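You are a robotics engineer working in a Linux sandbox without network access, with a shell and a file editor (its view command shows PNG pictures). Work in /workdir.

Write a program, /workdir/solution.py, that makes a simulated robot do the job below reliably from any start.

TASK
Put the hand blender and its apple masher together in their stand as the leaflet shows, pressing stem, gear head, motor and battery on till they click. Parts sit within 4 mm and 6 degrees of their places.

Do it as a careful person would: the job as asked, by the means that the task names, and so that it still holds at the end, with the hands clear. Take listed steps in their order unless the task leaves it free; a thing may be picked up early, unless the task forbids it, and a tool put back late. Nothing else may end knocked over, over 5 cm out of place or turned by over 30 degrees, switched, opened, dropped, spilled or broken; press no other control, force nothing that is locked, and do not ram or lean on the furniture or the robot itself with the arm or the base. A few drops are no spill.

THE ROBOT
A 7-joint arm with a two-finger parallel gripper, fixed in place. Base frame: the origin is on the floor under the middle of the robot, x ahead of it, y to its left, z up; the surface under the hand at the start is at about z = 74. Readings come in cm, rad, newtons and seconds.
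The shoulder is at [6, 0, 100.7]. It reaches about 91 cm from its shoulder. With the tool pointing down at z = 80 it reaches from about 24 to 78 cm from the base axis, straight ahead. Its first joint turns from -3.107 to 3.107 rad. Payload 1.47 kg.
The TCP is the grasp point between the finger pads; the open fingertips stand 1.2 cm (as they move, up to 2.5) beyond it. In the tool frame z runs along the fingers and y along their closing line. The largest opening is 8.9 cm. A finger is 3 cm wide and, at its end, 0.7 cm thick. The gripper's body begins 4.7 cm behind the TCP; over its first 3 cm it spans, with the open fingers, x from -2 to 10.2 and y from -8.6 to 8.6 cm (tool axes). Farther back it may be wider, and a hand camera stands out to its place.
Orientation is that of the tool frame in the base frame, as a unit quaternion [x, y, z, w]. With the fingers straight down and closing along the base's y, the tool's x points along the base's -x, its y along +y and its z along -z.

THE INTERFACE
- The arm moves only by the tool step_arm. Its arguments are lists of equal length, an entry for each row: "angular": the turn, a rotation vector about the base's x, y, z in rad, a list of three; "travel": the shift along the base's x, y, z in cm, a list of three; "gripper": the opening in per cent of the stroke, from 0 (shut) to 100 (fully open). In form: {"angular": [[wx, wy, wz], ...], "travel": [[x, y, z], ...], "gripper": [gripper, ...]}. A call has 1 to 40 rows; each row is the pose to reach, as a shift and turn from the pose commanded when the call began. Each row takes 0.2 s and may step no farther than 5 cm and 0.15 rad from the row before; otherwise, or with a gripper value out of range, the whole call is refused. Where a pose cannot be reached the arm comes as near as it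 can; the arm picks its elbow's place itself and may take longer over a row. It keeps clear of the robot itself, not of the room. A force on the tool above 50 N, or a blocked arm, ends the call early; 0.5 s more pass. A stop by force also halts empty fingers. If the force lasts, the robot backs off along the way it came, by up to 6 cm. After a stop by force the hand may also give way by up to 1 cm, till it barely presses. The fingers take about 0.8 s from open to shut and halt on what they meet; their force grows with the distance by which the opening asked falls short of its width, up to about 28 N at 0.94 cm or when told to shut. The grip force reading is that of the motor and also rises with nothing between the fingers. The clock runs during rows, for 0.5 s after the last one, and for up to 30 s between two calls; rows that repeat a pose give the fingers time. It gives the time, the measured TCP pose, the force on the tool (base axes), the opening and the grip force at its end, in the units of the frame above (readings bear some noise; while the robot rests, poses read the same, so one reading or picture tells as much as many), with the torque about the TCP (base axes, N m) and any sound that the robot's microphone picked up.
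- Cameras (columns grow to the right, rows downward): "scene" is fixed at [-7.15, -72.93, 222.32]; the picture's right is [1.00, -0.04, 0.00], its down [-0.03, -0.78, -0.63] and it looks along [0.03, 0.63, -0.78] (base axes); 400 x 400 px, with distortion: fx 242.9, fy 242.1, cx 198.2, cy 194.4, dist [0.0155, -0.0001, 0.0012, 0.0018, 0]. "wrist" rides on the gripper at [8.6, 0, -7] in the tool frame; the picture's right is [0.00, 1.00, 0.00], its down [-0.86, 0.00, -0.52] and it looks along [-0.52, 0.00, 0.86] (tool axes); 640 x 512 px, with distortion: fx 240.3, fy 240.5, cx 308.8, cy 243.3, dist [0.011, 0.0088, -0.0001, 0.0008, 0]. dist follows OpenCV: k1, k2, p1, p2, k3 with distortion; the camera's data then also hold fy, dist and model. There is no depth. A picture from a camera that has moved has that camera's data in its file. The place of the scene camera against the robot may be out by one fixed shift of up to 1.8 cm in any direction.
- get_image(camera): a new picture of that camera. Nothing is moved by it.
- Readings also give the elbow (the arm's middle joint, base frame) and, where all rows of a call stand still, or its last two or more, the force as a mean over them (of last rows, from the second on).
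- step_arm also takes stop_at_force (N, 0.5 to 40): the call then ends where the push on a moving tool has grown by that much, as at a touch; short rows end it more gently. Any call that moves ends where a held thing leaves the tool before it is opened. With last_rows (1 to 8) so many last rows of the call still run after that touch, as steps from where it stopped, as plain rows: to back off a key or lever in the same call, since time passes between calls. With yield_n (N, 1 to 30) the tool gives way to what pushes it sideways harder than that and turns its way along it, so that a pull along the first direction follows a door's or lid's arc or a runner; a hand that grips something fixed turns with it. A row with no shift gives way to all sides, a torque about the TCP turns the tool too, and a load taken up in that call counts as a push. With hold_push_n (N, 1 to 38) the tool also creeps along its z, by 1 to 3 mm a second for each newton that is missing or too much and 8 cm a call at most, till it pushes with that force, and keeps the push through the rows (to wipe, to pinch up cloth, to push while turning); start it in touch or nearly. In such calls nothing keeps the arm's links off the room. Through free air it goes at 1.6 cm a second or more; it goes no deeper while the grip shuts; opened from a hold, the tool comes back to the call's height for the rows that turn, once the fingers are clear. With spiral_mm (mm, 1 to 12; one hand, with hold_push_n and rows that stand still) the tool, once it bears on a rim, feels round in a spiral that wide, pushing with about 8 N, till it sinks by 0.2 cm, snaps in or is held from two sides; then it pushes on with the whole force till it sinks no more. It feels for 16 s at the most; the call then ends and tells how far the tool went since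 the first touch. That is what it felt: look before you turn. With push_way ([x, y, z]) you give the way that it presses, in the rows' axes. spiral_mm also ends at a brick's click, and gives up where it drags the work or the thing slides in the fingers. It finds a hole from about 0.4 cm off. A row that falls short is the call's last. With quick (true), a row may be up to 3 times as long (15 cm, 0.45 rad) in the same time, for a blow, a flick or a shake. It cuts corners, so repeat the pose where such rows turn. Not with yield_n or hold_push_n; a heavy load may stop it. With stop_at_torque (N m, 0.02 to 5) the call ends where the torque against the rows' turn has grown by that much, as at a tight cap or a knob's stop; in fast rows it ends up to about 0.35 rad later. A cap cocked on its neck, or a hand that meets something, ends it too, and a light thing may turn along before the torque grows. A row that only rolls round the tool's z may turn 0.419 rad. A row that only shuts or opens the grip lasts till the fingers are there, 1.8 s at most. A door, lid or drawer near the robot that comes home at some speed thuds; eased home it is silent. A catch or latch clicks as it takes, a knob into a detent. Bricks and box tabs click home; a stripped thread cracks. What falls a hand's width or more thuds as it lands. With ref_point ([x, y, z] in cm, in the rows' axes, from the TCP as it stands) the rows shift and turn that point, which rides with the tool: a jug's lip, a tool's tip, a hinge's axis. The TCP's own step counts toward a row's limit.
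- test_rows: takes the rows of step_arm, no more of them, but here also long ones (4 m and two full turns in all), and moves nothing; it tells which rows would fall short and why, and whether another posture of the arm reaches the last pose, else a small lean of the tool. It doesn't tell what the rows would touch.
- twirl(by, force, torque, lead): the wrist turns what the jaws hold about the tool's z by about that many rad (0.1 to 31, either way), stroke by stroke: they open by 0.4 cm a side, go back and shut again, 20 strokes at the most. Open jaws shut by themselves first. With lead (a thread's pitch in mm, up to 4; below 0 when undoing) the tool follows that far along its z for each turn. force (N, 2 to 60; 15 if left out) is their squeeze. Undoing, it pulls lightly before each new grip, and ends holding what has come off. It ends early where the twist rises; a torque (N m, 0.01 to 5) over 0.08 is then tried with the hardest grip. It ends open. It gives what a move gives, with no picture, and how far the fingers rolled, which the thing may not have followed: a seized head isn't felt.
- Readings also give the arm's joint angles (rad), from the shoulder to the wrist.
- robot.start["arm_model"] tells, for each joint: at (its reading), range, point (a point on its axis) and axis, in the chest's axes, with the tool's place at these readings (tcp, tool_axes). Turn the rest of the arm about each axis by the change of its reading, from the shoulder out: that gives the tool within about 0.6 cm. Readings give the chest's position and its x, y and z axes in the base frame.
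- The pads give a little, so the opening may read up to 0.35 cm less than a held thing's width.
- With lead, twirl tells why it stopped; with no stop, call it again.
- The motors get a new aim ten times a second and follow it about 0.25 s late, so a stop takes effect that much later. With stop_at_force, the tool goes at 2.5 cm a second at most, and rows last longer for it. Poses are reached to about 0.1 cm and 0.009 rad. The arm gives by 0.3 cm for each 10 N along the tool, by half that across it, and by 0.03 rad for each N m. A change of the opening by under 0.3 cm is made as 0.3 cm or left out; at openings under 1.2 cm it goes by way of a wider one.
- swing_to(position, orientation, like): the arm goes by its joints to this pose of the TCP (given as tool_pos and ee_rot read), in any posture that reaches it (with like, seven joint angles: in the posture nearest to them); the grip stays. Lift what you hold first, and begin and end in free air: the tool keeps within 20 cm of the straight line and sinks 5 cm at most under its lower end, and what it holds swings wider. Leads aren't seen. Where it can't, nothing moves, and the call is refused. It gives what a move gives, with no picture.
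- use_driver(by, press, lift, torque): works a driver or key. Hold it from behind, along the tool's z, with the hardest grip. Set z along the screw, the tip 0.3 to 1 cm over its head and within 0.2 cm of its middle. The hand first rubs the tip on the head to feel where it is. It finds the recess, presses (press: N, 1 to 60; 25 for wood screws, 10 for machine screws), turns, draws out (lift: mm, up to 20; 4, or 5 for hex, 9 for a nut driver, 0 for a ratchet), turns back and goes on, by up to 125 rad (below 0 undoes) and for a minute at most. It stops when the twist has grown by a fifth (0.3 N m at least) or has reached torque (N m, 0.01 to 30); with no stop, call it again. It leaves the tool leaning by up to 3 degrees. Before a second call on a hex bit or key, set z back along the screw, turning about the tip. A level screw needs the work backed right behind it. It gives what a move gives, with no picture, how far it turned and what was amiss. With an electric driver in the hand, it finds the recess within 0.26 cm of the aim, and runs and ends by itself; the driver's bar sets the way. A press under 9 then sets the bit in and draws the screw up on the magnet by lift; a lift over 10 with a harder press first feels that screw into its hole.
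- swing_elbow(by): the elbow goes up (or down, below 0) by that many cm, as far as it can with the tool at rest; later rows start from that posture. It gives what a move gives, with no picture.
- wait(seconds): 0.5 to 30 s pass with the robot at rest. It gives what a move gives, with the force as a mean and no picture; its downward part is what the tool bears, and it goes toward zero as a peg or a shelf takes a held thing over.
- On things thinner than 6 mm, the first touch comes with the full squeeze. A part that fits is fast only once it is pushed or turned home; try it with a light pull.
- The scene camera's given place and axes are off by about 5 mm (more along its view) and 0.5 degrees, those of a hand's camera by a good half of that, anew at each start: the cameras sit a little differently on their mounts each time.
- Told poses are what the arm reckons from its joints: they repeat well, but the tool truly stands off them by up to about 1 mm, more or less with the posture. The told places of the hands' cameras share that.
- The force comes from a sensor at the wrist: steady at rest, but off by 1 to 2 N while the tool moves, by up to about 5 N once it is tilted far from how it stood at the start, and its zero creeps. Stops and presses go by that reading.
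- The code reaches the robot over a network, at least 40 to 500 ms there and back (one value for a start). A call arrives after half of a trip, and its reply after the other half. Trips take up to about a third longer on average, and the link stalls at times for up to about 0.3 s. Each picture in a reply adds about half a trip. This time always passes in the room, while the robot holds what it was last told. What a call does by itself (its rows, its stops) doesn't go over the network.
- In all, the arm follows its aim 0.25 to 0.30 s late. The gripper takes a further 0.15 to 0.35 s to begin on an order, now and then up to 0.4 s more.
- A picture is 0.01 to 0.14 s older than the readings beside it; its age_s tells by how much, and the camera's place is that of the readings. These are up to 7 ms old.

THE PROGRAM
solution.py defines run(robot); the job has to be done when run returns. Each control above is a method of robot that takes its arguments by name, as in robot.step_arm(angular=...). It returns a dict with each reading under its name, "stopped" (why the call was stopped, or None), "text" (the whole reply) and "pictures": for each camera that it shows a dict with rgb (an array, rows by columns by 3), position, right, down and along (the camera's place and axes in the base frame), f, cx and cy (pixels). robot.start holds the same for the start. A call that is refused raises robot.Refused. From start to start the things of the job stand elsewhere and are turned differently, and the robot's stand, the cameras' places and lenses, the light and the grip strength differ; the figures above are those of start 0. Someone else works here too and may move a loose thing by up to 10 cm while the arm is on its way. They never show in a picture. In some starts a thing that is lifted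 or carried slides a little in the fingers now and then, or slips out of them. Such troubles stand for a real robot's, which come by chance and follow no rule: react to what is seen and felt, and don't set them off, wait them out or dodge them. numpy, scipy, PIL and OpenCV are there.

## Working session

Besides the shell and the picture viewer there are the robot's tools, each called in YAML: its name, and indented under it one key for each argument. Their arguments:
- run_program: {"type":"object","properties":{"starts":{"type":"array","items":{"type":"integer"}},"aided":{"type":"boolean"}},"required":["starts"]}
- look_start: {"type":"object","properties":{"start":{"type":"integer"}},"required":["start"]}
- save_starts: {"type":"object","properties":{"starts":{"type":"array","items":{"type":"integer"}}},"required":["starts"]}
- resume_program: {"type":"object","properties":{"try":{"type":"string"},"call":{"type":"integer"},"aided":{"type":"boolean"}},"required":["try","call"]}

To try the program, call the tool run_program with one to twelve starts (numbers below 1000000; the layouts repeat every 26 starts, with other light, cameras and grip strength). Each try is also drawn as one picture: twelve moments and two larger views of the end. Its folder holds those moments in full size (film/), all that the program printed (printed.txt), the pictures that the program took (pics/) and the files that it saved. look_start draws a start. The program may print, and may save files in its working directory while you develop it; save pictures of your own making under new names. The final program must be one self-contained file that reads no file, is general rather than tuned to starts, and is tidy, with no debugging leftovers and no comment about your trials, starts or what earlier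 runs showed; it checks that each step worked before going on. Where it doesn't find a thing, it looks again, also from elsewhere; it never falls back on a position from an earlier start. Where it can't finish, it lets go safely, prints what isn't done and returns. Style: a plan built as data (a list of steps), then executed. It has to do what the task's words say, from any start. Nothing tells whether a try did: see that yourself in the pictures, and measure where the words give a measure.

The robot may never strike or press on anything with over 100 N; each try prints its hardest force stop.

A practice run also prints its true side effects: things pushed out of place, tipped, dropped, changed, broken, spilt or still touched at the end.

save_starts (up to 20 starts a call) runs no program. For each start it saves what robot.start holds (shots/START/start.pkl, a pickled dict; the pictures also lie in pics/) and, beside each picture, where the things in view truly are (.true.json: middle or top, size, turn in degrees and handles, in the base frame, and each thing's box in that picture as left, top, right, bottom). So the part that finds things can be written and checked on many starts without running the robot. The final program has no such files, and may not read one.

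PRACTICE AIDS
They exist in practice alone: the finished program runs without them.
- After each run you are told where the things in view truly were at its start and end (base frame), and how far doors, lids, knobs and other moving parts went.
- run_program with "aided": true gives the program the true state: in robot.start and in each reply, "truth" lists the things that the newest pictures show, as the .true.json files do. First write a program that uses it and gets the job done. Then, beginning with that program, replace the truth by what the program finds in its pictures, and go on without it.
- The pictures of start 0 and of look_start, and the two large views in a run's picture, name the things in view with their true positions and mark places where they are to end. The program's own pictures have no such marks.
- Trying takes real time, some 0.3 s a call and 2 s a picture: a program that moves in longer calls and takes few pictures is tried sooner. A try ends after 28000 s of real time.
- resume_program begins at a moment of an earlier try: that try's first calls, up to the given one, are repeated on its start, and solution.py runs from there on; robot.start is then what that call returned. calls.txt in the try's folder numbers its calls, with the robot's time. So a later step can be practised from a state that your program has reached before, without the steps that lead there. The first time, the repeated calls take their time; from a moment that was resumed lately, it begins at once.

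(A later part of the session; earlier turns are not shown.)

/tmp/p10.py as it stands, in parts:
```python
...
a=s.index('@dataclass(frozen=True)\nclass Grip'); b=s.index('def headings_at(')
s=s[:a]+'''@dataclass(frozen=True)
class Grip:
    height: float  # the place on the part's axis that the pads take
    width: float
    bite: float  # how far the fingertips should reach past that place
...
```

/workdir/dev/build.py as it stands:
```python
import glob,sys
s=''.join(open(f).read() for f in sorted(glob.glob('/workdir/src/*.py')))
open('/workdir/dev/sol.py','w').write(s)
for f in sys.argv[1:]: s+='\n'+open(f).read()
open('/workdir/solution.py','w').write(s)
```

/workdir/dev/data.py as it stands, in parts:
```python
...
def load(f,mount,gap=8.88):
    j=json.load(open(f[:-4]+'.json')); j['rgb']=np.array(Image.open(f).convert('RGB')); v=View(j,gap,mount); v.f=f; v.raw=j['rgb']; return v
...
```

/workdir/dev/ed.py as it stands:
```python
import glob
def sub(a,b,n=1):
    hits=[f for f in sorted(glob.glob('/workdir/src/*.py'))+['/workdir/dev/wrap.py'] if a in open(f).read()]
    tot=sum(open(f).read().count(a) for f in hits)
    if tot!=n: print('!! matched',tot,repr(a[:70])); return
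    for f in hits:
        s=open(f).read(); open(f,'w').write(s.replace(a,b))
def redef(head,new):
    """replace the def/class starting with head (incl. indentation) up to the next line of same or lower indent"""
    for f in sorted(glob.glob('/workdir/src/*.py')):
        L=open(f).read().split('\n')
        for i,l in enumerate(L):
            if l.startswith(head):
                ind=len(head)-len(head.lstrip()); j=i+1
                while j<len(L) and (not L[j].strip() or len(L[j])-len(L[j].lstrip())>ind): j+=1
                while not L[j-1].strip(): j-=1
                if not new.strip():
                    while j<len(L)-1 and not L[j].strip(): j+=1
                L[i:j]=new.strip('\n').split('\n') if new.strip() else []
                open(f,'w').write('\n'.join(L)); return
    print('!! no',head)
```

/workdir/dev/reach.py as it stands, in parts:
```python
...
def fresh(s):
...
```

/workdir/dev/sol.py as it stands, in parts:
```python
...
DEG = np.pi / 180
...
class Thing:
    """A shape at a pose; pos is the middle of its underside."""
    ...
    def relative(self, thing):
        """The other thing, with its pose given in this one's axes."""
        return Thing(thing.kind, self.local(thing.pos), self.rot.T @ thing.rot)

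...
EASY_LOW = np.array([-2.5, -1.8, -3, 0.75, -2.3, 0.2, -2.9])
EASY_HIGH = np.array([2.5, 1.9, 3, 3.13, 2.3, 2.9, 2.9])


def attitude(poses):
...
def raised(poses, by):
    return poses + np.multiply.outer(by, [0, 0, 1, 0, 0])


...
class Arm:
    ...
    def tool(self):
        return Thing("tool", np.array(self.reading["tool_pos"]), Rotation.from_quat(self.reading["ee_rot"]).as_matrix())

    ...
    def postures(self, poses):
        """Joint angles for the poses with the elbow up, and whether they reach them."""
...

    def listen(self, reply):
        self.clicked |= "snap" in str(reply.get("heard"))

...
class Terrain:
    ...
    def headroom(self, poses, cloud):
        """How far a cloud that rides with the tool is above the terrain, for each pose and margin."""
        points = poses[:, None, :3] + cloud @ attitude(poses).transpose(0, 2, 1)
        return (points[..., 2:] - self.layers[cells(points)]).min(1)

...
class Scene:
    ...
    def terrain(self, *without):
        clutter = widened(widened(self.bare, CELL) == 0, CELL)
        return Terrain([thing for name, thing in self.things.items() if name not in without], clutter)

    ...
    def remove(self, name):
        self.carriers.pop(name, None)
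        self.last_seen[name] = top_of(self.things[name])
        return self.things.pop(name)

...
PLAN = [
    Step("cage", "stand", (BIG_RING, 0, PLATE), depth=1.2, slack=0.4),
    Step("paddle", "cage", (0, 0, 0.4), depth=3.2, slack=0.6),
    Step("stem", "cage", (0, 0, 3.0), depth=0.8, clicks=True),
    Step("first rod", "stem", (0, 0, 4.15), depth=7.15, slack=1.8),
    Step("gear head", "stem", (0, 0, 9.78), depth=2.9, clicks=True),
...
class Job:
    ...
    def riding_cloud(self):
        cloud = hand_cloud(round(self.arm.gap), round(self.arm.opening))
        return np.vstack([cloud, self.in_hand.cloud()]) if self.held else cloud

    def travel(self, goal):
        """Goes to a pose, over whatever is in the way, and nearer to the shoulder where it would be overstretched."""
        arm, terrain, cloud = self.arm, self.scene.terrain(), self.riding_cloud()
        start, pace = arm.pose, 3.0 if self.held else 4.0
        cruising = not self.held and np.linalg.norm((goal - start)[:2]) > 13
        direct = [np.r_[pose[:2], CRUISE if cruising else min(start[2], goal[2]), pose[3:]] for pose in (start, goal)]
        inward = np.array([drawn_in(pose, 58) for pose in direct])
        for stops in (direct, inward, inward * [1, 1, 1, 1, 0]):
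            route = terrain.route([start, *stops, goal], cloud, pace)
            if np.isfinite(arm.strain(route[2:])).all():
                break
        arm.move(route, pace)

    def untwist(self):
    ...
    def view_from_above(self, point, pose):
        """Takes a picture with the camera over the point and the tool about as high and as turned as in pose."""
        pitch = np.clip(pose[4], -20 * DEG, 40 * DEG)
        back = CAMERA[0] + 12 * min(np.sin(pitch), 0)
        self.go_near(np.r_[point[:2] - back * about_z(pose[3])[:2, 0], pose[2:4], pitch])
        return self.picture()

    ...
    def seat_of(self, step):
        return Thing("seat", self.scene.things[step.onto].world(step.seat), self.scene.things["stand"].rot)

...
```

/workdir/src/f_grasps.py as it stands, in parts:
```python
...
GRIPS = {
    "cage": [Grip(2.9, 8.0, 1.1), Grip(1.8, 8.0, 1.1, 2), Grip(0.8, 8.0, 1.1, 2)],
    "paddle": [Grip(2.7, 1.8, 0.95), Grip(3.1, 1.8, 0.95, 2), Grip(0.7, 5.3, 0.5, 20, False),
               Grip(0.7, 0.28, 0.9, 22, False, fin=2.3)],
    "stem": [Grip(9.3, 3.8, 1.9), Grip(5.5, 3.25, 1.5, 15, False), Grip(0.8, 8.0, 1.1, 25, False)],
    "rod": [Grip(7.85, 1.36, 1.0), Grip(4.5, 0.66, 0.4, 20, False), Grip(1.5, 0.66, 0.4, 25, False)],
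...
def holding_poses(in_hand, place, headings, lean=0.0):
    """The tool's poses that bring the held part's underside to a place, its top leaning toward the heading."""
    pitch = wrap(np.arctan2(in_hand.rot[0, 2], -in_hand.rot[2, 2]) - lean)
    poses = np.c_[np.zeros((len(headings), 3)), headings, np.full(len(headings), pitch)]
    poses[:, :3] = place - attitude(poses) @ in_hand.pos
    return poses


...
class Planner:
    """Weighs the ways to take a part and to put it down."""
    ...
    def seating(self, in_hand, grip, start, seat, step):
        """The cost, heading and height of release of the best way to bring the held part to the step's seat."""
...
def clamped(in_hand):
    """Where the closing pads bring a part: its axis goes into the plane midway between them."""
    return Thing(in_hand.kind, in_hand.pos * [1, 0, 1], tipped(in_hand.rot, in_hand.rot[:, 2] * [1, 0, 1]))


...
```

```bash
cd /workdir && python3 - <<'E'
exec(open('/workdir/dev/ed.py').read())
sub('''    def listen(self, reply):''','''    def overstretched(self, poses):
        joints, reached = self.postures(poses)
        return ~reached | (joints[:, 3] < STRAIGHT_ELBOW)

    def listen(self, reply):''')
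sub('''EASY_HIGH = np.array([2.5, 1.9, 3, 3.13, 2.3, 2.9, 2.9])
''','''EASY_HIGH = np.array([2.5, 1.9, 3, 3.13, 2.3, 2.9, 2.9])
STRAIGHT_ELBOW = 0.55
''')
sub('''                break
        arm.move(route, pace)''','''                break
        while (too_high := arm.overstretched(route) & (terrain.headroom(route, cloud)[:, 1] > 1)).any():
            route = raised(route, -0.5 * too_high)
        arm.move(route, pace)''')
E
python3 dev/build.py dev/wrap.py; cat > /tmp/t.py <<'E'
src=open('/workdir/dev/reach.py').read().split('j=fresh(4)')[0]; exec(src)
np.set_printoptions(precision=2,suppress=True)
tr=pickle.load(open('runs/028_start113/tr.pkl','rb'))
job=fresh(9); sc=job.scene; arm=job.arm
sc.things={k:Thing(*t) for k,t in tr[52]['things'].items()}
pose=np.array([75.45,-32.73,83.8,-18.24*DEG,15*DEG]); arm.move([pose]); p=sc.remove('stem'); step=PLAN[2]
job.held,job.grip,job.in_hand='stem',GRIPS['stem'][0],clamped(arm.tool.relative(p)); arm.held_width=3.7; arm.opening=0; arm.move([pose])
mv=arm.move
def move(w,pace=4):
    w=np.array(w); q,ok=arm.postures(w); print(np.c_[w,q[:,3],ok,sc.terrain().headroom(w,job.riding_cloud())]); mv(w)
arm.move=move
seat=job.seat_of(step); c,h,r=Planner(arm,sc.terrain()).seating(job.in_hand,job.grip,arm.pose,seat,step)
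job.view_from_above(seat.pos,raised(holding_poses(job.in_hand,seat.pos,[h])[0],step.depth+2))
E
python3 /tmp/t.py
```

```text
[[ 75.45 -32.73  92.86  -0.32   0.26   0.57   1.     9.22   9.22   6.72   1.67]
 [ 75.45 -32.73  92.86  -0.32   0.26   0.57   1.     9.22   9.22   6.72   1.67]
 [ 74.13 -30.14  95.86  -0.4    0.26   0.87   1.     7.12   6.08   4.86   2.  ]
 [ 72.82 -27.55  95.86  -0.49   0.26   1.1    1.     6.08   5.68   4.45   2.41]
 [ 71.5  -24.96  95.86  -0.57   0.26   1.26   1.     8.13   7.31   6.08   4.04]
 [ 70.18 -22.37  95.86  -0.66   0.26   1.39   1.     9.76   8.94   8.13   5.68]
 [ 68.86 -19.78  95.86  -0.74   0.26   1.49   1.    11.39  10.99   9.76   7.72]
 [ 67.55 -17.19  95.86  -0.82   0.26   1.58   1.    12.22  11.46  10.84   9.57]
 [ 66.23 -14.6   95.86  -0.91   0.26   1.65   1.    10.84  10.84   9.84   7.46]
 [ 64.91 -12.01  95.86  -0.99   0.26   1.71   1.     7.46   7.46   7.46   7.03]
 [ 63.59  -9.42  95.86  -1.08   0.26   1.76   1.     7.03   7.03   7.03   7.03]
 [ 62.28  -6.83  95.86  -1.16   0.26   1.8    1.     7.03   7.03   7.03   7.03]
 [ 60.96  -4.24  99.48  -1.25   0.26   1.76   1.    10.66  10.66  10.66  10.66]
 [ 59.64  -1.65  99.73  -1.33   0.26   1.78   1.    11.33  11.33  10.9    2.24]
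 [ 58.32   0.95  99.73  -1.41   0.26   1.79   1.     3.45   2.24   2.     2.  ]
 [ 58.32   0.95  99.73  -1.41   0.26   1.79   1.     3.45   2.24   2.     2.  ]
 [ 58.32   0.95  99.73  -1.41   0.26   1.79   1.     3.45   2.24   2.     2.  ]
 [ 58.32   0.95  99.73  -1.41   0.26   1.79   1.     3.45   2.24   2.     2.  ]
 [ 58.32   0.95  99.73  -1.41   0.26   1.79   1.     3.45   2.24   2.     2.  ]
 [ 58.32   0.95  99.73  -1.41   0.26   1.79   1.     3.45   2.24   2.     2.  ]
 [ 58.32   0.95  99.73  -1.41   0.26   1.79   1.     3.45   2.24   2.     2.  ]
 [ 58.32   0.95  99.73  -1.41   0.26   1.79   1.     3.45   2.24   2.     2.  ]
 [ 58.32   0.95  99.23  -1.41   0.26   1.8    1.     2.95   1.74   1.5    1.5 ]]
```

```bash
cd /workdir && cat dev/drop.py dev/short.py dev/norod.py; cp -r src dev/snap/src028
```

```text
# ---- dev only: lets parts go at a random moment of their first carry, to practise recovery
_rng=np.random.default_rng(); _left={}; _P=dict(cage=.5,paddle=.5,stem=.5,rod=.25,foot=.4,motor=.3,battery=.3)
def _hook(r,k,kw):
    j=_D.job
    if k!='step_arm' or not j.held or not j.arm.held_width or 'hold_push_n' in kw: return
    if j.held not in _left: _left[j.held]=_rng.integers(2,22) if _rng.random()<_P.get(j.in_hand.kind,.7) else 10**6
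    n=len(kw['travel']); at=_left[j.held]
    if at>=n: _left[j.held]-=n; return
    _left[j.held]=10**6; m=min(n,at+3); g=min(100,(j.arm.gap+1.2)/8.9*100)
    r.step_arm(travel=kw['travel'][:m],angular=kw['angular'][:m],gripper=[0]*at+[g]*(m-at)); _D.n+=1
    z=[[0,0,0]]*2; o=r.step_arm(travel=z,angular=z,gripper=[g,g]); o['stopped']='row 1 of 1: FORCED the held thing left the tool'
    return o
_D.hook=_hook
_P.update({k:0 for k in GRIPS}); _P.update({'rod':1,'gear head':1}); del PLAN[5:]
_P.update({k:.45 for k in GRIPS}); _P['rod']=0
```

```bash
cd /workdir && echo "_P.update({k:.25 for k in GRIPS}); _P['rod']=.8" > dev/rods.py && python3 dev/build.py dev/wrap.py dev/drop.py dev/rods.py
```

```text
(no output)
```

run_program:
  starts: [119,120,121,123,124,125,126,127,128,129]
  aided: true

```text
start 119: the program ran to its end; ended at 2121 s after 543 calls; force stops 0; side effects: none; picture: runs/029_start119/film.png
truly, at the start (base frame, cm): blender stand middle [56.1, -0.9, 75.9], turned -153.0 degrees; mashing cage middle [50.6, -23.3, 75.8], turned 163.0 degrees; mashing paddle middle [48.1, 22.4, 75.7], turned 22.0 degrees; drive rod middle [38.2, 1.6, 78.7], turned 69.0 degrees; blending foot middle [61.8, 27.9, 81.0], turned -157.0 degrees; drive rod middle [36.1, -4.0, 78.7], turned 69.0 degrees; masher stem middle [63.1, -24.1, 79.6], turned 158.0 degrees; gear head middle [58.1, 18.5, 76.6], turned 120.0 degrees; motor unit middle [38.0, 16.7, 80.0], turned -168.0 degrees; battery pack middle [41.0, -23.5, 76.3], turned -173.0 degrees; screw band middle [45.5, 38.3, 75.0], turned 90.0 degrees; screw band middle [36.8, 38.9, 75.0], turned 90.0 degrees; screw band middle [54.2, 38.9, 75.0], turned 90.0 degrees; glass lid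 middle [39.1, 48.3, 75.4], turned 90.0 degrees; glass lid middle [46.9, 48.3, 75.4], turned 90.0 degrees; lid board middle [50.8, 48.3, 74.4], turned 90.0 degrees
truly, at the end (base frame, cm): blender stand middle [56.1, -0.9, 75.9], turned -153.0 degrees; mashing cage middle [60.9, 1.4, 77.2], turned -173.0 degrees; drive rod middle [57.2, -2.1, 75.9], turned 50.0 degrees; blending foot middle [61.8, 27.9, 81.0], turned -157.0 degrees; drive rod middle [36.1, -4.0, 78.7], turned 69.0 degrees; masher stem middle [60.9, 1.4, 84.1], turned 158.0 degrees; gear head middle [58.1, 18.5, 76.6], turned 120.0 degrees; motor unit middle [38.0, 16.7, 80.0], turned -168.0 degrees; battery pack middle [41.0, -23.5, 76.3], turned -173.0 degrees; rod holder middle [37.2, -1.2, 75.6], turned -111.0 degrees
first rod: it slipped out of the fingers
first rod: the hand cannot get at it
first rod: the hand cannot get at it
first rod: the first rod is nowhere to be seen
first rod: the hand cannot get at it
first rod: the arm does not reach there
first rod: the hand cannot get at it
first rod: the arm does not reach there
first rod: the hand cannot get at it
first rod: the first rod is nowhere to be seen
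first rod: the hand cannot get at it
The first rod could not be put in its place.
Not done: first rod onto stem, gear head onto stem, foot onto stand, second rod onto foot, motor onto foot, battery onto motor
calls 543 t 2121.4

start 120: the program ran to its end; ended at 1333 s after 396 calls; force stops 0; side effects: none; picture: runs/029_start120/film.png
truly, at the start (base frame, cm): blender stand middle [55.8, 6.2, 75.9], turned -52.0 degrees; mashing cage middle [43.4, -11.6, 75.8], turned 87.0 degrees; mashing paddle middle [38.3, 15.1, 75.7], turned -21.0 degrees; drive rod middle [35.1, 1.5, 78.7], turned 86.0 degrees; blending foot middle [59.9, 24.0, 81.0], turned -31.0 degrees; drive rod middle [34.7, -4.5, 78.7], turned 86.0 degrees; masher stem middle [62.1, -17.6, 79.6], turned -106.0 degrees; gear head middle [57.9, 33.8, 76.6], turned 123.0 degrees; motor unit middle [35.5, 25.7, 80.0], turned 31.0 degrees; battery pack middle [40.3, -21.5, 76.3], turned -71.0 degrees; screw band middle [45.5, 43.3, 75.0], turned 90.0 degrees; screw band middle [36.8, 43.9, 75.0], turned 90.0 degrees; screw band middle [54.2, 43.9, 75.0], turned 90.0 degrees; glass lid middle [39.1, 53.3, 75.4], turned 90.0 degrees; glass lid middle [46.9, 53.3, 75.4], turned 90.0 degrees; screw band middle [62.9, 43.3, 75.0], turned 90.0 degrees
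truly, at the end (base frame, cm): blender stand middle [55.8, 6.2, 75.9], turned -52.0 degrees; mashing cage middle [52.7, 10.4, 77.2], turned 47.0 degrees; blending foot middle [59.4, 1.6, 82.4], turned 122.0 degrees; drive rod middle [54.9, 5.8, 76.0], turned 113.0 degrees; masher stem middle [52.7, 10.4, 84.1], turned -119.0 degrees; gear head middle [52.7, 10.4, 90.7], turned 127.0 degrees; motor unit middle [35.5, 25.7, 80.0], turned 31.0 degrees; battery pack middle [40.3, -21.5, 76.3], turned -71.0 degrees; rod holder middle [34.9, -1.5, 75.6], turned -94.0 degrees
cage: it slipped out of the fingers
stem: it slipped out of the fingers
foot: it slipped out of the fingers
second rod: it slipped out of the fingers
second rod: the second rod is nowhere to be seen
second rod: the second rod is nowhere to be seen
second rod: the second rod is nowhere to be seen
second rod: the second rod is nowhere to be seen
second rod: the second rod is nowhere to be seen
second rod: the second rod is nowhere to be seen
The second rod could not be put in its place.
Not done: second rod onto foot, motor onto foot, battery onto motor
calls 396 t 1333.3

start 121: the program ran to its end; ended at 582 s after 232 calls; force stops 0; side effects: none; picture: runs/029_start121/film.png
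truly, at the start (base frame, cm): blender stand middle [44.2, -12.7, 75.9], turned -100.0 degrees; mashing cage middle [44.0, 8.9, 75.8], turned -94.0 degrees; mashing paddle middle [36.0, 20.5, 75.7], turned -49.0 degrees; drive rod middle [32.5, -9.8, 78.7], turned 86.0 degrees; blending foot middle [46.3, 22.5, 81.0], turned -91.0 degrees; drive rod middle [32.2, -15.8, 78.7], turned 86.0 degrees; masher stem middle [46.4, -31.4, 79.6], turned 115.0 degrees; gear head middle [57.0, 7.7, 76.6], turned 152.0 degrees; motor unit middle [57.2, -2.2, 80.0], turned -76.0 degrees; battery pack middle [56.2, -12.3, 76.3], turned -115.0 degrees; rod holder middle [32.4, -12.8, 75.6], turned -94.0 degrees; leaflet middle [74.1, -8.1, 87.3], turned -84.0 degrees; screw band middle [40.5, 33.3, 75.0], turned 90.0 degrees; screw band middle [49.2, 33.9, 75.0], turned 90.0 degrees; screw band middle [57.9, 33.3, 75.0], turned 90.0 degrees; screw band middle [31.8, 33.9, 75.0], turned 90.0 degrees
truly, at the end (base frame, cm): blender stand middle [44.2, -12.7, 75.9], turned -100.0 degrees; mashing cage middle [45.1, -7.8, 77.2], turned -97.0 degrees; blending foot middle [43.2, -18.4, 82.4], turned 155.0 degrees; masher stem middle [45.1, -7.8, 84.1], turned 114.0 degrees; gear head middle [45.1, -7.8, 90.7], turned 142.0 degrees; motor unit middle [43.2, -18.4, 93.9], turned -100.0 degrees; battery pack middle [43.2, -18.4, 101.1], turned -112.0 degrees; rod holder middle [32.3, -12.8, 75.6], turned -94.0 degrees
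first rod: it slipped out of the fingers
second rod: it slipped out of the fingers
The blender and the masher are assembled.
calls 232 t 582.3

start 123: the program ran to its end; ended at 1848 s after 549 calls; force stops 0; side effects: none; picture: runs/029_start123/film.png
truly, at the start (base frame, cm): blender stand middle [49.7, 7.3, 75.9], turned -82.0 degrees; mashing cage middle [46.4, -19.3, 75.8], turned 168.0 degrees; drive rod middle [34.9, 8.3, 78.7], turned 115.0 degrees; blending foot middle [62.5, 22.4, 81.0], turned 173.0 degrees; drive rod middle [37.4, 2.9, 78.7], turned 115.0 degrees; masher stem middle [59.9, -17.0, 79.6], turned -85.0 degrees; gear head middle [53.3, 24.1, 76.6], turned 33.0 degrees; motor unit middle [39.5, 28.1, 80.0], turned 131.0 degrees; battery pack middle [35.2, -12.2, 76.3], turned -126.0 degrees; rod holder middle [36.1, 5.6, 75.6], turned -65.0 degrees
truly, at the end (base frame, cm): blender stand middle [49.7, 7.3, 75.9], turned -82.0 degrees; mashing cage middle [49.1, 12.4, 77.2], turned 176.0 degrees; drive rod middle [46.8, 3.2, 75.9], turned 169.0 degrees; blending foot middle [62.5, 22.4, 81.0], turned 173.0 degrees; drive rod middle [37.3, 2.9, 78.7], turned 112.0 degrees; masher stem middle [49.1, 12.4, 84.1], turned -23.0 degrees; gear head middle [53.3, 24.1, 76.6], turned 33.0 degrees; motor unit middle [39.5, 28.1, 80.0], turned 131.0 degrees; battery pack middle [35.2, -12.2, 76.3], turned -126.0 degrees; rod holder middle [36.1, 5.6, 75.6], turned -65.0 degrees
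cage: it slipped out of the fingers
stem: it slipped out of the fingers
first rod: it slipped out of the fingers
first rod: the hand cannot get at it
first rod: the hand cannot get at it
The first rod could not be put in its place.
Not done: first rod onto stem, gear head onto stem, foot onto stand, second rod onto foot, motor onto foot, battery onto motor
calls 549 t 1847.8

start 124: the program ran to its end; ended at 2839 s after 678 calls; force stops 0; side effects: hb rod on the floor; picture: runs/029_start124/film.png
truly, at the start (base frame, cm): blender stand middle [65.2, -0.4, 75.9], turned -90.0 degrees; mashing cage middle [49.7, -8.2, 75.8], turned 84.0 degrees; mashing paddle middle [42.5, 3.5, 75.7], turned 132.0 degrees; drive rod middle [53.1, 7.2, 78.7], turned 91.0 degrees; blending foot middle [71.7, 28.2, 81.0], turned -172.0 degrees; drive rod middle [53.2, 1.2, 78.7], turned 91.0 degrees; masher stem middle [70.9, -23.1, 79.6], turned 179.0 degrees; gear head middle [68.5, 19.5, 76.6], turned -13.0 degrees; motor unit middle [51.5, 21.9, 80.0], turned -158.0 degrees; battery pack middle [40.4, -15.9, 76.3], turned 56.0 degrees; rod holder middle [53.2, 4.2, 75.6], turned -89.0 degrees; screw band middle [46.8, 38.9, 75.0], turned 90.0 degrees; screw band middle [55.5, 38.3, 75.0], turned 90.0 degrees; glass lid middle [49.1, 48.3, 75.4], turned 90.0 degrees
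truly, at the end (base frame, cm): blender stand middle [65.2, -0.4, 75.9], turned -90.0 degrees; mashing cage middle [65.3, 4.8, 77.2], turned 82.0 degrees; blending foot middle [71.7, 28.2, 81.0], turned -172.0 degrees; masher stem middle [65.3, 4.8, 84.1], turned -13.0 degrees; gear head middle [68.5, 19.5, 76.6], turned -13.0 degrees; motor unit middle [51.5, 21.9, 80.0], turned -158.0 degrees; battery pack middle [40.4, -15.9, 76.3], turned 56.0 degrees
cage: it has moved
cage: it has moved
cage: it slipped out of the fingers
stem: it slipped out of the fingers
first rod: it slipped out of the fingers
first rod: the hand cannot get at it
first rod: the first rod is nowhere to be seen
first rod: the hand cannot get at it
first rod: the first rod is nowhere to be seen
first rod: the first rod is nowhere to be seen
first rod: the arm does not reach there
first rod: the arm does not reach there
first rod: the first rod is not where it was
first rod: the first rod is nowhere to be seen
first rod: the first rod is nowhere to be seen
first rod: the arm does not reach there
first rod: the arm does not reach there
first rod: the first rod is not where it was
first rod: the hand cannot get at it
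first rod: the arm does not reach there
first rod: the first rod is not where it was
first rod: the arm does not reach there
The first rod could not be put in its place.
Not done: first rod onto stem, gear head onto stem, foot onto stand, second rod onto foot, motor onto foot, battery onto motor
calls 678 t 2839.0

start 125: the program ran to its end; ended at 1172 s after 329 calls; force stops 0; side effects: none; picture: runs/029_start125/film.png
truly, at the start (base frame, cm): blender stand middle [51.8, -10.3, 75.9], turned -97.0 degrees; mashing cage middle [39.6, -30.1, 75.8], turned 170.0 degrees; mashing paddle middle [38.4, -4.2, 75.7], turned 92.0 degrees; drive rod middle [40.2, -11.5, 78.7], turned 60.0 degrees; blending foot middle [61.0, 13.0, 81.0], turned -79.0 degrees; drive rod middle [37.1, -16.6, 78.7], turned 60.0 degrees; masher stem middle [61.9, -29.2, 79.6], turned -11.0 degrees; gear head middle [65.1, -2.9, 76.6], turned -171.0 degrees; motor unit middle [52.1, 17.8, 80.0], turned -45.0 degrees; battery pack middle [64.3, -14.9, 76.3], turned 136.0 degrees; rod holder middle [38.6, -14.1, 75.6], turned -120.0 degrees
truly, at the end (base frame, cm): blender stand middle [51.8, -10.3, 75.9], turned -97.0 degrees; mashing cage middle [52.5, -5.2, 77.2], turned 176.0 degrees; drive rod middle [50.2, -11.0, 75.9], turned 87.0 degrees; blending foot middle [61.0, 13.0, 81.0], turned -79.0 degrees; drive rod middle [37.1, -16.6, 78.7], turned 60.0 degrees; masher stem middle [52.5, -5.2, 84.1], turned -3.0 degrees; gear head middle [65.1, -2.9, 76.6], turned -171.0 degrees; motor unit middle [52.1, 17.8, 80.0], turned -45.0 degrees; battery pack middle [64.3, -14.9, 76.3], turned 136.0 degrees; rod holder middle [38.6, -14.1, 75.6], turned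 -120.0 degrees
first rod: it slipped out of the fingers
first rod: the first rod is nowhere to be seen
first rod: the hand cannot get at it
first rod: the hand cannot get at it
first rod: the hand cannot get at it
first rod: the hand cannot get at it
first rod: the hand cannot get at it
first rod: the hand cannot get at it
The first rod could not be put in its place.
Not done: first rod onto stem, gear head onto stem, foot onto stand, second rod onto foot, motor onto foot, battery onto motor
calls 329 t 1172.4

start 126: the program ran to its end; ended at 1064 s after 331 calls; force stops 0; side effects: none; picture: runs/029_start126/film.png
truly, at the start (base frame, cm): blender stand middle [48.1, -0.1, 75.9], turned -8.0 degrees; mashing cage middle [62.4, -33.5, 75.8], turned 138.0 degrees; mashing paddle middle [58.4, 15.1, 75.7], turned 84.0 degrees; drive rod middle [32.3, -6.7, 78.7], turned 89.0 degrees; blending foot middle [47.2, 17.6, 81.0], turned -178.0 degrees; drive rod middle [32.3, -12.7, 78.7], turned 89.0 degrees; masher stem middle [50.6, -22.9, 79.6], turned 4.0 degrees; gear head middle [38.1, 14.0, 76.6], turned -146.0 degrees; motor unit middle [30.8, 0.8, 80.0], turned 59.0 degrees; battery pack middle [38.6, -25.1, 76.3], turned 84.0 degrees; rod holder middle [32.3, -9.7, 75.6], turned -91.0 degrees
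truly, at the end (base frame, cm): blender stand middle [48.1, -0.2, 75.9], turned -8.0 degrees; mashing cage middle [43.1, 0.6, 77.2], turned 84.0 degrees; blending foot middle [53.8, -1.0, 82.4], turned 168.0 degrees; drive rod middle [36.6, -4.5, 74.5], turned -122.0 degrees; masher stem middle [43.1, 0.6, 84.1], turned 8.0 degrees; gear head middle [43.1, 0.6, 90.7], turned 157.0 degrees; motor unit middle [30.8, 0.8, 80.0], turned 59.0 degrees; battery pack middle [38.6, -25.1, 76.3], turned 84.0 degrees; rod holder middle [32.3, -9.7, 75.6], turned -91.0 degrees
cage: it slipped out of the fingers
paddle: it slipped out of the fingers
first rod: it slipped out of the fingers
second rod: it slipped out of the fingers
second rod: the hand cannot get at it
second rod: the hand cannot get at it
second rod: the hand cannot get at it
second rod: the hand cannot get at it
second rod: the hand cannot get at it
second rod: the hand cannot get at it
The second rod could not be put in its place.
Not done: second rod onto foot, motor onto foot, battery onto motor
calls 331 t 1064.2

start 127: the program ran to its end; ended at 1080 s after 417 calls; force stops 0; side effects: none; picture: runs/029_start127/film.png
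truly, at the start (base frame, cm): blender stand middle [63.7, -13.1, 75.9], turned -94.0 degrees; mashing cage middle [51.1, -36.0, 75.8], turned -72.0 degrees; mashing paddle middle [75.8, -10.7, 75.7], turned 6.0 degrees; drive rod middle [48.9, -12.1, 78.7], turned 71.0 degrees; blending foot middle [68.5, 11.7, 81.0], turned 28.0 degrees; drive rod middle [47.0, -17.8, 78.7], turned 71.0 degrees; masher stem middle [80.0, -36.2, 79.6], turned -132.0 degrees; gear head middle [50.6, -2.0, 76.6], turned 154.0 degrees; motor unit middle [58.9, 5.7, 80.0], turned 163.0 degrees; battery pack middle [49.0, -26.3, 76.3], turned -107.0 degrees; screw band middle [46.8, 28.9, 75.0], turned 90.0 degrees; screw band middle [55.5, 28.3, 75.0], turned 90.0 degrees; glass lid middle [49.1, 38.3, 75.4], turned 90.0 degrees; glass lid middle [56.9, 38.3, 75.4], turned 90.0 degrees; screw band middle [64.2, 28.9, 75.0], turned 90.0 degrees; lid board middle [60.8, 38.3, 74.4], turned 90.0 degrees
truly, at the end (base frame, cm): blender stand middle [63.7, -13.1, 75.9], turned -94.0 degrees; mashing cage middle [64.2, -7.9, 77.2], turned -122.0 degrees; blending foot middle [63.3, -19.0, 82.4], turned 29.0 degrees; masher stem middle [64.2, -7.9, 84.1], turned 177.0 degrees; gear head middle [64.2, -7.9, 90.7], turned -82.0 degrees; motor unit middle [63.3, -19.0, 93.9], turned -93.0 degrees; battery pack middle [63.3, -19.0, 101.1], turned -102.0 degrees; rod holder middle [47.9, -14.9, 75.6], turned -109.0 degrees
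cage: it slipped out of the fingers
paddle: it slipped out of the fingers
gear head: it slipped out of the fingers
second rod: it slipped out of the fingers
second rod: the fingers did not close on it
second rod: the fingers did not close on it
second rod: it slipped out of the fingers
The blender and the masher are assembled.
calls 417 t 1080.2

start 128: the program ran to its end; ended at 1116 s after 404 calls; force stops 0; side effects: none; picture: runs/029_start128/film.png
truly, at the start (base frame, cm): blender stand middle [59.8, 1.1, 75.9], turned -101.0 degrees; mashing cage middle [58.9, -19.7, 75.8], turned 85.0 degrees; mashing paddle middle [47.9, 19.5, 75.7], turned -116.0 degrees; drive rod middle [46.9, -2.2, 78.7], turned 66.0 degrees; blending foot middle [64.6, 18.6, 81.0], turned 35.0 degrees; drive rod middle [44.5, -7.7, 78.7], turned 66.0 degrees; masher stem middle [71.6, -19.8, 79.6], turned 36.0 degrees; gear head middle [77.0, 14.4, 76.6], turned 69.0 degrees; motor unit middle [61.0, 29.0, 80.0], turned -25.0 degrees; battery pack middle [48.8, -18.1, 76.3], turned -113.0 degrees; screw band middle [46.8, 38.9, 75.0], turned 90.0 degrees; screw band middle [55.5, 38.3, 75.0], turned 90.0 degrees; glass lid middle [49.1, 48.3, 75.4], turned 90.0 degrees; glass lid middle [56.9, 48.3, 75.4], turned 90.0 degrees; screw band middle [64.2, 38.9, 75.0], turned 90.0 degrees; lid board middle [60.8, 48.3, 74.4], turned 90.0 degrees
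truly, at the end (base frame, cm): blender stand middle [59.8, 1.1, 75.9], turned -101.0 degrees; mashing cage middle [61.0, 6.2, 77.2], turned 76.0 degrees; blending foot middle [58.8, -4.5, 82.4], turned 29.0 degrees; masher stem middle [61.0, 6.2, 84.1], turned 36.0 degrees; gear head middle [61.0, 6.2, 90.7], turned -174.0 degrees; motor unit middle [58.8, -4.5, 93.9], turned -105.0 degrees; battery pack middle [58.8, -4.5, 101.1], turned -110.0 degrees; rod holder middle [44.8, -4.8, 75.6], turned -105.0 degrees
first rod: it slipped out of the fingers
gear head: it slipped out of the fingers
second rod: it slipped out of the fingers
The blender and the masher are assembled.
calls 404 t 1115.9

start 129: the program ran to its end; ended at 423 s after 171 calls; force stops 0; side effects: none; picture: runs/029_start129/film.png
truly, at the start (base frame, cm): blender stand middle [51.2, 15.3, 75.9], turned 5.0 degrees; mashing cage middle [48.1, -12.2, 75.8], turned 162.0 degrees; mashing paddle middle [45.6, 30.2, 75.7], turned 159.0 degrees; drive rod middle [44.8, 4.7, 78.7], turned 99.0 degrees; blending foot middle [76.0, 34.9, 81.0], turned 24.0 degrees; drive rod middle [45.7, -1.2, 78.7], turned 99.0 degrees; masher stem middle [60.2, -3.9, 79.6], turned 118.0 degrees; gear head middle [58.9, 29.0, 76.6], turned -52.0 degrees; motor unit middle [67.7, 10.6, 80.0], turned -138.0 degrees; battery pack middle [51.2, -23.1, 76.3], turned 80.0 degrees; rod holder middle [45.2, 1.7, 75.6], turned -81.0 degrees; screw band middle [41.8, 43.9, 75.0], turned 90.0 degrees; screw band middle [50.5, 43.3, 75.0], turned 90.0 degrees; screw band middle [59.2, 43.9, 75.0], turned 90.0 degrees
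truly, at the end (base frame, cm): blender stand middle [51.2, 15.3, 75.9], turned 5.0 degrees; mashing cage middle [46.2, 14.8, 77.2], turned 151.0 degrees; blending foot middle [56.9, 15.9, 82.4], turned 150.0 degrees; masher stem middle [46.2, 14.8, 84.1], turned 128.0 degrees; gear head middle [46.2, 14.8, 90.7], turned -43.0 degrees; motor unit middle [56.9, 15.9, 93.9], turned 6.0 degrees; battery pack middle [56.9, 15.9, 101.1], turned 85.0 degrees; rod holder middle [45.2, 1.7, 75.6], turned -81.0 degrees
paddle: it has moved
paddle: it has moved
The blender and the masher are assembled.
calls 171 t 422.5
```

```bash
cd /workdir; for d in runs/01[3-8]_* runs/022_* runs/026_* runs/027_* runs/028_*; do if ! grep -q FORCED $d/solution.py; then echo RUN; grep "slipped" $d/printed.txt | sort -u; fi; done | sort | uniq -c | sort -rn; cat src/c_search.py
```

```text
     66 RUN
      5 motor: it slipped out of the fingers
      5 battery: it slipped out of the fingers
      4 stem: it slipped out of the fingers
      4 gear head: it slipped out of the fingers
      4 cage: it slipped out of the fingers
      3 paddle: it slipped out of the fingers
      1 foot: it slipped out of the fingers
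      1 first rod: it slipped out of the fingers


# ---------------------------------------------------------------- search

def middle_of(kind):
    cloud = surface_of(kind)[0]
    return np.r_[cloud[:, :2].mean(0), (cloud[:, 2].min() + cloud[:, 2].max()) / 2]


def thin(items, count):
    return items[np.linspace(0, len(items) - 1, count).astype(int)]


@lru_cache(None)
def template(kind, way):
    """What a shape shows from one way: points within it and their colours, points around it, and edges."""
    thing, way = Thing(kind, np.zeros(3)), unit(np.array(way, float))
    eye = middle_of(kind) + 35 * way
    points, colours = (thin(a, 1201) for a in surface_of(kind))
    seen = (colours != "any") & ~thing.hides(points, eye)
    if seen.any():
        points, colours = points[seen], colours[seen]
    cells = np.round((points - np.outer(points @ way, way)) / 0.5)
    chosen = thin(np.unique(cells, axis=0, return_index=True)[1], 24)
    edges, tangents = thing.edges(eye)
    aside = 0.8 * unit(np.cross(tangents, way))
    around = np.vstack([edges + aside, edges - aside])
    around = around[~thing.hides(2 * around - eye, eye)]
    ahead = edges + 0.05 * tangents
    return points[chosen], colour_codes(colours[chosen]), thin(around, 16), thin(edges, 48), thin(ahead, 48)


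def resemblance(kind, pos, rot, views, shape=True):
    """How much the views look as if such a thing stood at each of the poses; without shape, by colour alone."""
    total, weight = np.zeros(len(pos)), np.full(len(pos), 0.1 * len(views))
    for view in views:
        ways = np.round(3 * unit(np.einsum("ni,nij->nj", view.eye - pos, rot) - middle_of(kind))).astype(int)
        _, first, which = np.unique(ways @ [1, 8, 64], return_index=True, return_inverse=True)
        inner, codes, around, edges, ahead = map(np.array, zip(*(template(kind, tuple(w)) for w in ways[first])))
        axes, origin = rot.transpose(0, 2, 1) @ view.axes, ((pos - view.eye) @ view.axes)[:, None]

        def pixels(points):
            return view.lens(points[which] @ axes + origin)

        def mean(maps, where, layer):
            row, column = view.index(where)
            seen = view.clear[row, column]
            return (maps[row, column, layer] * seen).sum(1, float) / (seen.sum(1) + 1), seen.mean(1)

        score, seen = mean(view.likeness, pixels(inner), codes[which])
        if shape:
            where = pixels(edges)
            direction = np.round(azimuth(pixels(ahead) - where) / np.pi * DIRECTIONS).astype(int) % DIRECTIONS
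            score *= mean(view.edginess, where, direction)[0] * (0.3 + 0.7 * mean(view.likeness, pixels(around), 0)[0])
        total += score * seen ** 2
        weight += seen ** 2
    return total / weight


def quality(thing, views, others=()):
    """How sure the views make it that the thing is at its pose, from 0 to 1."""
    points, colours = (thin(a, 601) for a in surface_of(thing.kind))
    points, codes = thing.world(points[colours != "any"]), colour_codes(colours[colours != "any"])
    likeness = [[0]]
    for view in views:
        seen = view.sees(points, [thing, *others])
        likeness.append(view.likeness[(*view.index(view.project(points[seen])), codes[seen])])
    return agreement(thing, views, others) * np.sqrt(np.concatenate(likeness).mean())


def colour_codes(colours):
    return np.array([list(COLOURS).index(colour) if colour in COLOURS else 0 for colour in colours])


def grid(low, high, step):
    x, y = np.meshgrid(spread(low[0], high[0], step), spread(low[1], high[1], step), indexing="ij")
    return np.stack([x, y, np.full_like(x, TABLE)], -1)


def resting_poses(kind, patch, tilts=(0,), ground=None):
    """A lattice of the poses in which the thing may rest over a patch: on the table, or else on the ground given."""
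    cloud, middle = surface_of(kind)[0], middle_of(kind)
    spots = grid(*patch, np.clip(np.ptp(cloud[:, 1]) / 5, 0.6, 3)).reshape(-1, 3)
    if ground:
        spots[:, 2] = ground(spots)
    pos, rots = [], []
    for tilt in tilts:
        for yaw in YAWS.get(kind, [0]) if tilt in (0, 180) else range(0, 360, 15):
            rot = about_z(yaw * DEG) @ about_y(-tilt * DEG)
            pos.append(spots - np.r_[(rot @ middle)[:2], (cloud @ rot[2]).min() if tilt else 0])
            rots.append(np.tile(rot, (len(spots), 1, 1)))
    return np.vstack(pos), np.vstack(rots)


def tumbled_poses(kind, centre):
    """A lattice of poses, turned every way, that have the thing's middle close to centre."""
    angles = np.array([(yaw, tilt, spin - yaw) for tilt in range(0, 181, 15) for spin in YAWS.get(kind, [0])[::2]
                       for yaw in np.linspace(0, 360, int(1 + 23 * np.sin(tilt * DEG)), endpoint=False)]) * DEG
    rots = Rotation.from_euler("ZYZ", angles).as_matrix()
    centres = centre + np.array(list(product(spread(-1.5, 1.5, 0.75), repeat=3)))
    return (centres[:, None] - rots @ middle_of(kind)).reshape(-1, 3), np.tile(rots, (len(centres), 1, 1))


YAWS = {"stand": range(0, 360, 15), "holder": range(0, 180, 15), "paddle": range(0, 120, 15),
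        "leaflet": range(-20, 21, 10)}


def best_first(matches):
    return sorted(matches, key=itemgetter(0), reverse=True)


def best_of(matches):
    return best_first(matches)[0]


def search(kind, pos, rot, views, others=(), doubt=ON_TABLE, count=4):
    """The best distinct matches that grow out of the given poses, as (quality, thing)."""
    middle, size = middle_of(kind), np.ptp(surface_of(kind)[0], axis=0).max()
    colouring = [resemblance(kind, pos[i:i + 9000], rot[i:i + 9000], views, False) for i in range(0, len(pos), 9000)]
    likely = np.argsort(-np.concatenate(colouring))[:5000]
    pos, rot = pos[likely], rot[likely]

    def distinct(scores, number):
        marks = pos + rot @ (middle + size / 4 * (np.array([1, 0, 0]) if kind == "stand" else UP))
        chosen, left = [], np.argsort(-scores)
        while len(left) and len(chosen) < number:
            chosen.append(left[0])
            left = left[np.linalg.norm(marks[left] - marks[left[0]], axis=1) > size / 5]
        return pos[chosen], rot[chosen]

    pos, rot = distinct(resemblance(kind, pos, rot, views), 4 * count)
    random, seeds, tries = np.random.default_rng(0), np.arange(len(pos)), 30
    for radius in np.geomspace(max(0.5, size / 20), 0.12, 6):
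        change = random.normal(size=(len(pos), tries, 6)) * np.minimum(doubt, radius * np.repeat([1, 2 / size], 3))
        change[:, 0] = 0
        change = change.reshape(-1, 6)
        centres = np.repeat(pos + rot @ middle, tries, 0) + change[:, :3]
        rot = turn(change[:, 3:]) @ np.repeat(rot, tries, 0)
        pos = centres - rot @ middle
        scores = resemblance(kind, pos, rot, views)
        best = seeds * tries + scores.reshape(-1, tries).argmax(1)
        pos, rot, scores = pos[best], rot[best], scores[best]
    found = []
    for pose in zip(*distinct(scores, count)):
        thing = Thing(kind, *pose)
        fit([thing], views, others, doubt)
        found.append((quality(thing, views, others), thing))
    return found


def table_hue(views, low, high):
    """Greenness and warmth of the table: it fills the greener half of what the views show of a patch."""
    tones = []
    for view in views:
        where = view.index(view.project(grid(low, high, 1)))
        tones.append(view.tones[where][view.clear[where]])
    tones = np.vstack(tones)
    return np.median(tones[tones[:, 1] > np.percentile(tones[:, 1], 80) - 0.03, 1:], 0)
```

```bash
cd /workdir && for s in 119 120 123 125 126; do echo == $s; awk '/FORCED/{n=NR} {a[NR]=$0} END{for(i=n;i<=NR;i++) print a[i]}' runs/029_start$s/log.txt | grep -E "FORCED|find .*rod|choose|shove|!!|pick|set_f" | head -14 | cut -c1-190; done; cat dev/sheet.py
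```

```text
== 119
 75  184.2   . step_ {} [54.54, -4.54, 92.46] F [0.2, 0.2, 0.0] gap 2.64  FORCED the held thing left the tool 
 75  184.2  !! it slipped out of the fingers
 83  200.8  find first rod v3 NOT FOUND [5.4s]
 95  234.3  find first rod v9 NOT FOUND [29.0s]
107  293.4  find first rod v12 q 0.46 [59.18  7.37 74.16] ax [-0.72 -0.65  0.25] err [ 0.29  4.98 -0.68] tilt 75.8/87 [41.1s]
113  337.2  find first rod v3 q 0.77 [58.65 -3.8  75.83] ax [-0.65  0.76  0.04] err [ 0.08 -0.11  0.09] tilt 88.0/87 [4.6s]
115  348.7 choose_grasp first rod NONE [1.1s]
115  348.7 shove first rod
115  348.7  best_shove [ 51.06   4.31  78.48 130.23 -12.  ] by [ 2.58 -3.05] [8.4s]
116  360.3  set_fingers 0.0 -> 0.0 F [0.2, 0.2, -0.2] 
127  392.5  find first rod v3 q 0.71 [60.83 -6.46 75.78] ax [-0.66  0.75  0.06] err [ 0.   -0.03  0.12] tilt 86.8/87 [5.5s]
133  412.7  find first rod v3 q 0.62 [60.87 -6.45 75.87] ax [-0.66  0.75  0.03] err [ 0.02 -0.03  0.08] tilt 88.5/87 [4.5s]
133  412.7 choose_grasp first rod NONE [1.3s]
133  412.7 shove first rod
== 120
213  522.4   . step_ {} [51.45, 4.47, 97.36] F [0.4, 0.6, 0.1] gap 2.52  FORCED the held thing left the tool 
213  522.4  !! it slipped out of the fingers
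221  539.2  find second rod v3 NOT FOUND [5.6s]
233  572.5  find second rod v9 NOT FOUND [31.5s]
245  630.9  find second rod v12 NOT FOUND [40.2s]
245  630.9  !! the second rod is nowhere to be seen
251  676.9  find second rod v3 NOT FOUND [4.4s]
263  708.8  find second rod v9 NOT FOUND [24.6s]
275  763.9  find second rod v12 NOT FOUND [30.1s]
275  763.9  !! the second rod is nowhere to be seen
281  809.9  find second rod v3 NOT FOUND [4.5s]
293  841.9  find second rod v9 NOT FOUND [22.7s]
305  895.0  find second rod v12 NOT FOUND [30.9s]
305  895.0  !! the second rod is nowhere to be seen
== 123
134  334.7   . step_ {} [50.05, 3.99, 89.94] F [-0.2, 0.4, -0.4] gap 2.53  FORCED the held thing left the tool 
134  334.7  !! it slipped out of the fingers
142  349.6  find first rod v3 q 0.65 [44.84  5.71 75.94] ax [1.   0.06 0.03] err [-0.08 -0.01  0.08] tilt 88.0/87 [6.5s]
148  371.9  find first rod v3 q 0.65 [44.8   5.73 75.86] ax [1.   0.06 0.03] err [-0.11  0.01 -0.02] tilt 88.4/87 [4.6s]
148  371.9 choose_grasp first rod NONE [1.1s]
148  371.9 shove first rod
148  371.9  best_shove [ 56.36   7.03  78.54   3.71 -30.  ] by [-3.99 -0.26] [9.0s]
149  388.9  set_fingers 0.0 -> 0.0 F [-0.5, 0.5, 0.1] 
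159  420.5  find first rod v3 q 0.64 [42.47  5.5  75.83] ax [1.   0.07 0.05] err [-0.04 -0.1   0.13] tilt 87.4/86 [5.6s]
165  440.9  find first rod v3 q 0.67 [42.47  5.55 75.73] ax [1.   0.07 0.05] err [-0.05 -0.05  0.04] tilt 87.2/86 [4.7s]
165  440.9 choose_grasp first rod NONE [1.2s]
165  440.9 shove first rod
165  440.9  best_shove [ 42.58   2.86  78.43 -56.05 -30.  ] by [3.32 2.23] [9.0s]
166  458.3  set_fingers 0.0 -> 0.0 F [-0.2, 0.0, -0.2] 
== 125
 75  176.3   . step_ {} [49.86, -13.41, 101.1] F [-0.1, -0.2, 0.1] gap 2.51  FORCED the held thing left the tool 
 75  176.3  !! it slipped out of the fingers
 83  191.1  find first rod v3 NOT FOUND [5.3s]
 95  229.1  find first rod v9 q 0.66 [ 48.93 -12.05  75.87] ax [0.98 0.21 0.05] err [-0.07 -0.05  0.08] tilt 87.3/87 [29.3s]
101  272.8  find first rod v3 q 0.63 [ 49.02 -12.11  75.95] ax [0.98 0.22 0.02] err [ 0.01 -0.07  0.06] tilt 88.6/87 [4.9s]
103  283.6 choose_grasp first rod NONE [1.1s]
103  283.6 shove first rod
103  283.6  best_shove [ 55.93 -13.53  78.61 -47.33 -30.  ] by [2.94 2.71] [8.0s]
104  295.1  set_fingers 0.0 -> 0.0 F [-0.1, 0.0, 0.3] 
114  323.2  find first rod v3 NOT FOUND [5.2s]
126  353.7  find first rod v9 NOT FOUND [30.6s]
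138  411.8  find first rod v12 NOT FOUND [40.5s]
138  411.8  !! the first rod is nowhere to be seen
144  457.1  find first rod v3 NOT FOUND [5.0s]
== 126
167  420.4   . step_ {} [40.62, -8.59, 94.56] F [0.0, 0.0, -0.1] gap 2.64  FORCED the held thing left the tool 
167  420.4  !! it slipped out of the fingers
175  437.6  find second rod v3 NOT FOUND [5.3s]
187  472.9  find second rod v9 q 0.61 [40.87 -7.89 74.79] ax [-0.8   0.6  -0.01]  [30.5s]
193  516.4  find second rod v3 q 0.62 [40.67 -7.72 73.23] ax [-0.78  0.59  0.19] err [-0.19  0.03 -0.56] tilt 79.2/87 [4.6s]
193  516.4 choose_grasp second rod NONE [1.1s]
193  516.4 shove second rod
193  516.4  best_shove none 
193  516.4  !! the hand cannot get at it
199  536.3  find second rod v3 NOT FOUND [5.2s]
211  570.7  find second rod v9 q 0.63 [40.88 -7.84 74.49] ax [-0.8   0.6   0.03]  [30.4s]
217  614.1  find second rod v3 q 0.62 [40.88 -7.87 74.2 ] ax [-0.8   0.6   0.06] err [-0.05 -0.09 -0.16] tilt 86.8/87 [4.6s]
217  614.1 choose_grasp second rod NONE [1.1s]
217  614.1 shove second rod
# sheet.py RUN n n n ... : wrist pictures by file number (or #index), 4 a row
import sys,glob,cv2,numpy as np
F=sorted(glob.glob(f'/workdir/runs/{sys.argv[1]}/pics/*wrist.png'),key=lambda f:int(f.split('/')[-1].split('_')[0])); ims=[]
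for a in sys.argv[2:]:
    f=F[int(a[1:])] if a[0]=='i' else [f for f in F if int(f.split('/')[-1].split('_')[0])==int(a)][0]
    im=cv2.resize(np.clip(cv2.imread(f)[:420]*1.3,0,255).astype('uint8'),None,fx=.62,fy=.62,interpolation=cv2.INTER_AREA); cv2.putText(im,f.split('/')[-1][:3],(3,14),0,.5,(0,255,255)); ims.append(im)
while len(ims)%3: ims.append(0*ims[0])
cv2.imwrite('/tmp/a.png',np.vstack([np.hstack(ims[i:i+3]) for i in range(0,len(ims),3)]))
```

```bash
cd /workdir && cat dev/data.py; cat > /tmp/t.py <<'E'
import cv2,glob,numpy as np
ims=[]
for run,n in [(119,111),(120,219),(123,146),(125,99),(126,191),(120,221)]:
    f=glob.glob(f'/workdir/runs/029_start{run}/pics/{n:03d}_*wrist.png')
    im=cv2.imread(f[0])[:420]; im=cv2.resize(np.clip(im*1.3,0,255).astype('uint8'),None,fx=.85,fy=.85,interpolation=cv2.INTER_AREA); cv2.putText(im,f'{run} {n}',(3,14),0,.5,(0,255,255)); ims.append(im)
cv2.imwrite('/tmp/a.png',np.vstack([np.hstack(ims[i:i+3]) for i in range(0,len(ims),3)]))
E
python3 /tmp/t.py
```

```text
import sys,glob,json,time,pickle
exec(''.join(open(f).read() for f in sorted(glob.glob('/workdir/src/*.py'))))
from PIL import Image
np.set_printoptions(precision=3,suppress=True,linewidth=180)
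NM={'blender stand':'stand','mashing cage':'cage','mashing paddle':'paddle','drive rod':'rod','blending foot':'foot','masher stem':'stem','gear head':'gear head','motor unit':'motor','battery pack':'battery','rod holder':'holder','leaflet':'leaflet'}
def load(f,mount,gap=8.88):
    j=json.load(open(f[:-4]+'.json')); j['rgb']=np.array(Image.open(f).convert('RGB')); v=View(j,gap,mount); v.f=f; v.raw=j['rgb']; return v
def tr_things(T):
    out=[]
    for t in T:
        if t['name'] not in NM: continue
        k=NM[t['name']]; R=about_z(t['yaw']*DEG); p=np.array([*t['centre'][:2],t['foot_top_z'][0]])
        if k=='paddle': p=p-R@[.79,0,0]
        if k=='leaflet': R=about_z((t['yaw']+90)*DEG); p=p-R@[9.65,0,-.2]
        if any(o.kind==k and np.linalg.norm(o.pos-p)<1 for o in out): continue
        out.append(Thing(k,p,R))
    return out
def dataset(d):
    m=Mount(); V=[load(f,m) for f in sorted(glob.glob(d+'/pics/*wrist.png'))[1:]]
    return V,tr_things(json.load(open(d+'/truth.json')))
def draw(v,things,k=1,gain=1.3,mask=True):
    im=np.clip(v.raw*gain,0,255).astype('uint8')
    if mask: im[~v.clear,2]=120
    im=cv2.resize(im,None,fx=k,fy=k,interpolation=cv2.INTER_CUBIC)
    for t in things:
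        for p in (v.project(t.edges(v.eye)[0])+.5)*k:
            if 0<=p[0]<im.shape[1] and 0<=p[1]<im.shape[0]: im[int(p[1]),int(p[0])]=(255,0,0)
    return im
def shot(d,n):
    """view, tool, held, things, truth of picture n of run d"""
    A=pickle.load(open(d+'/tr.pkl','rb')); r=A[n]; m=Mount(); m.error,m.table_hue=r['mount']
    v=load(sorted(glob.glob(d+'/pics/*wrist.png'),key=lambda f:int(f.split('/')[-1].split('_')[0]))[1+sorted(A).index(n)],m,r['gap'])
    return v,Thing('tool',*r['tool']),r['held'] and Thing(*r['held']),{k:Thing(*t) for k,t in r['things'].items()},r['truth']
def crop(v,things,k=3,size=(130,170),centre=None,gain=1.6):
    c=(v.project(centre if centre is not None else centre_of(things[0]))).astype(int)
    im=np.pad(draw(v,things,k,gain),((200*k,200*k),(200*k,200*k),(0,0))); c=c+200
    return im[(c[1]-size[1]//2)*k:(c[1]+size[1]//2)*k,(c[0]-size[0]//2)*k:(c[0]+size[0]//2)*k]Traceback (most recent call last):
  File "/tmp/t.py", line 5, in <module>
    im=cv2.imread(f[0])[:420]; im=cv2.resize(np.clip(im*1.3,0,255).astype('uint8'),None,fx=.85,fy=.85,interpolation=cv2.INTER_AREA); cv2.putText(im,f'{run} {n}',(3,14),0,.5,(0,255,255)); ims.append(im)
                  ~^^^
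IndexError: list index out of range
```

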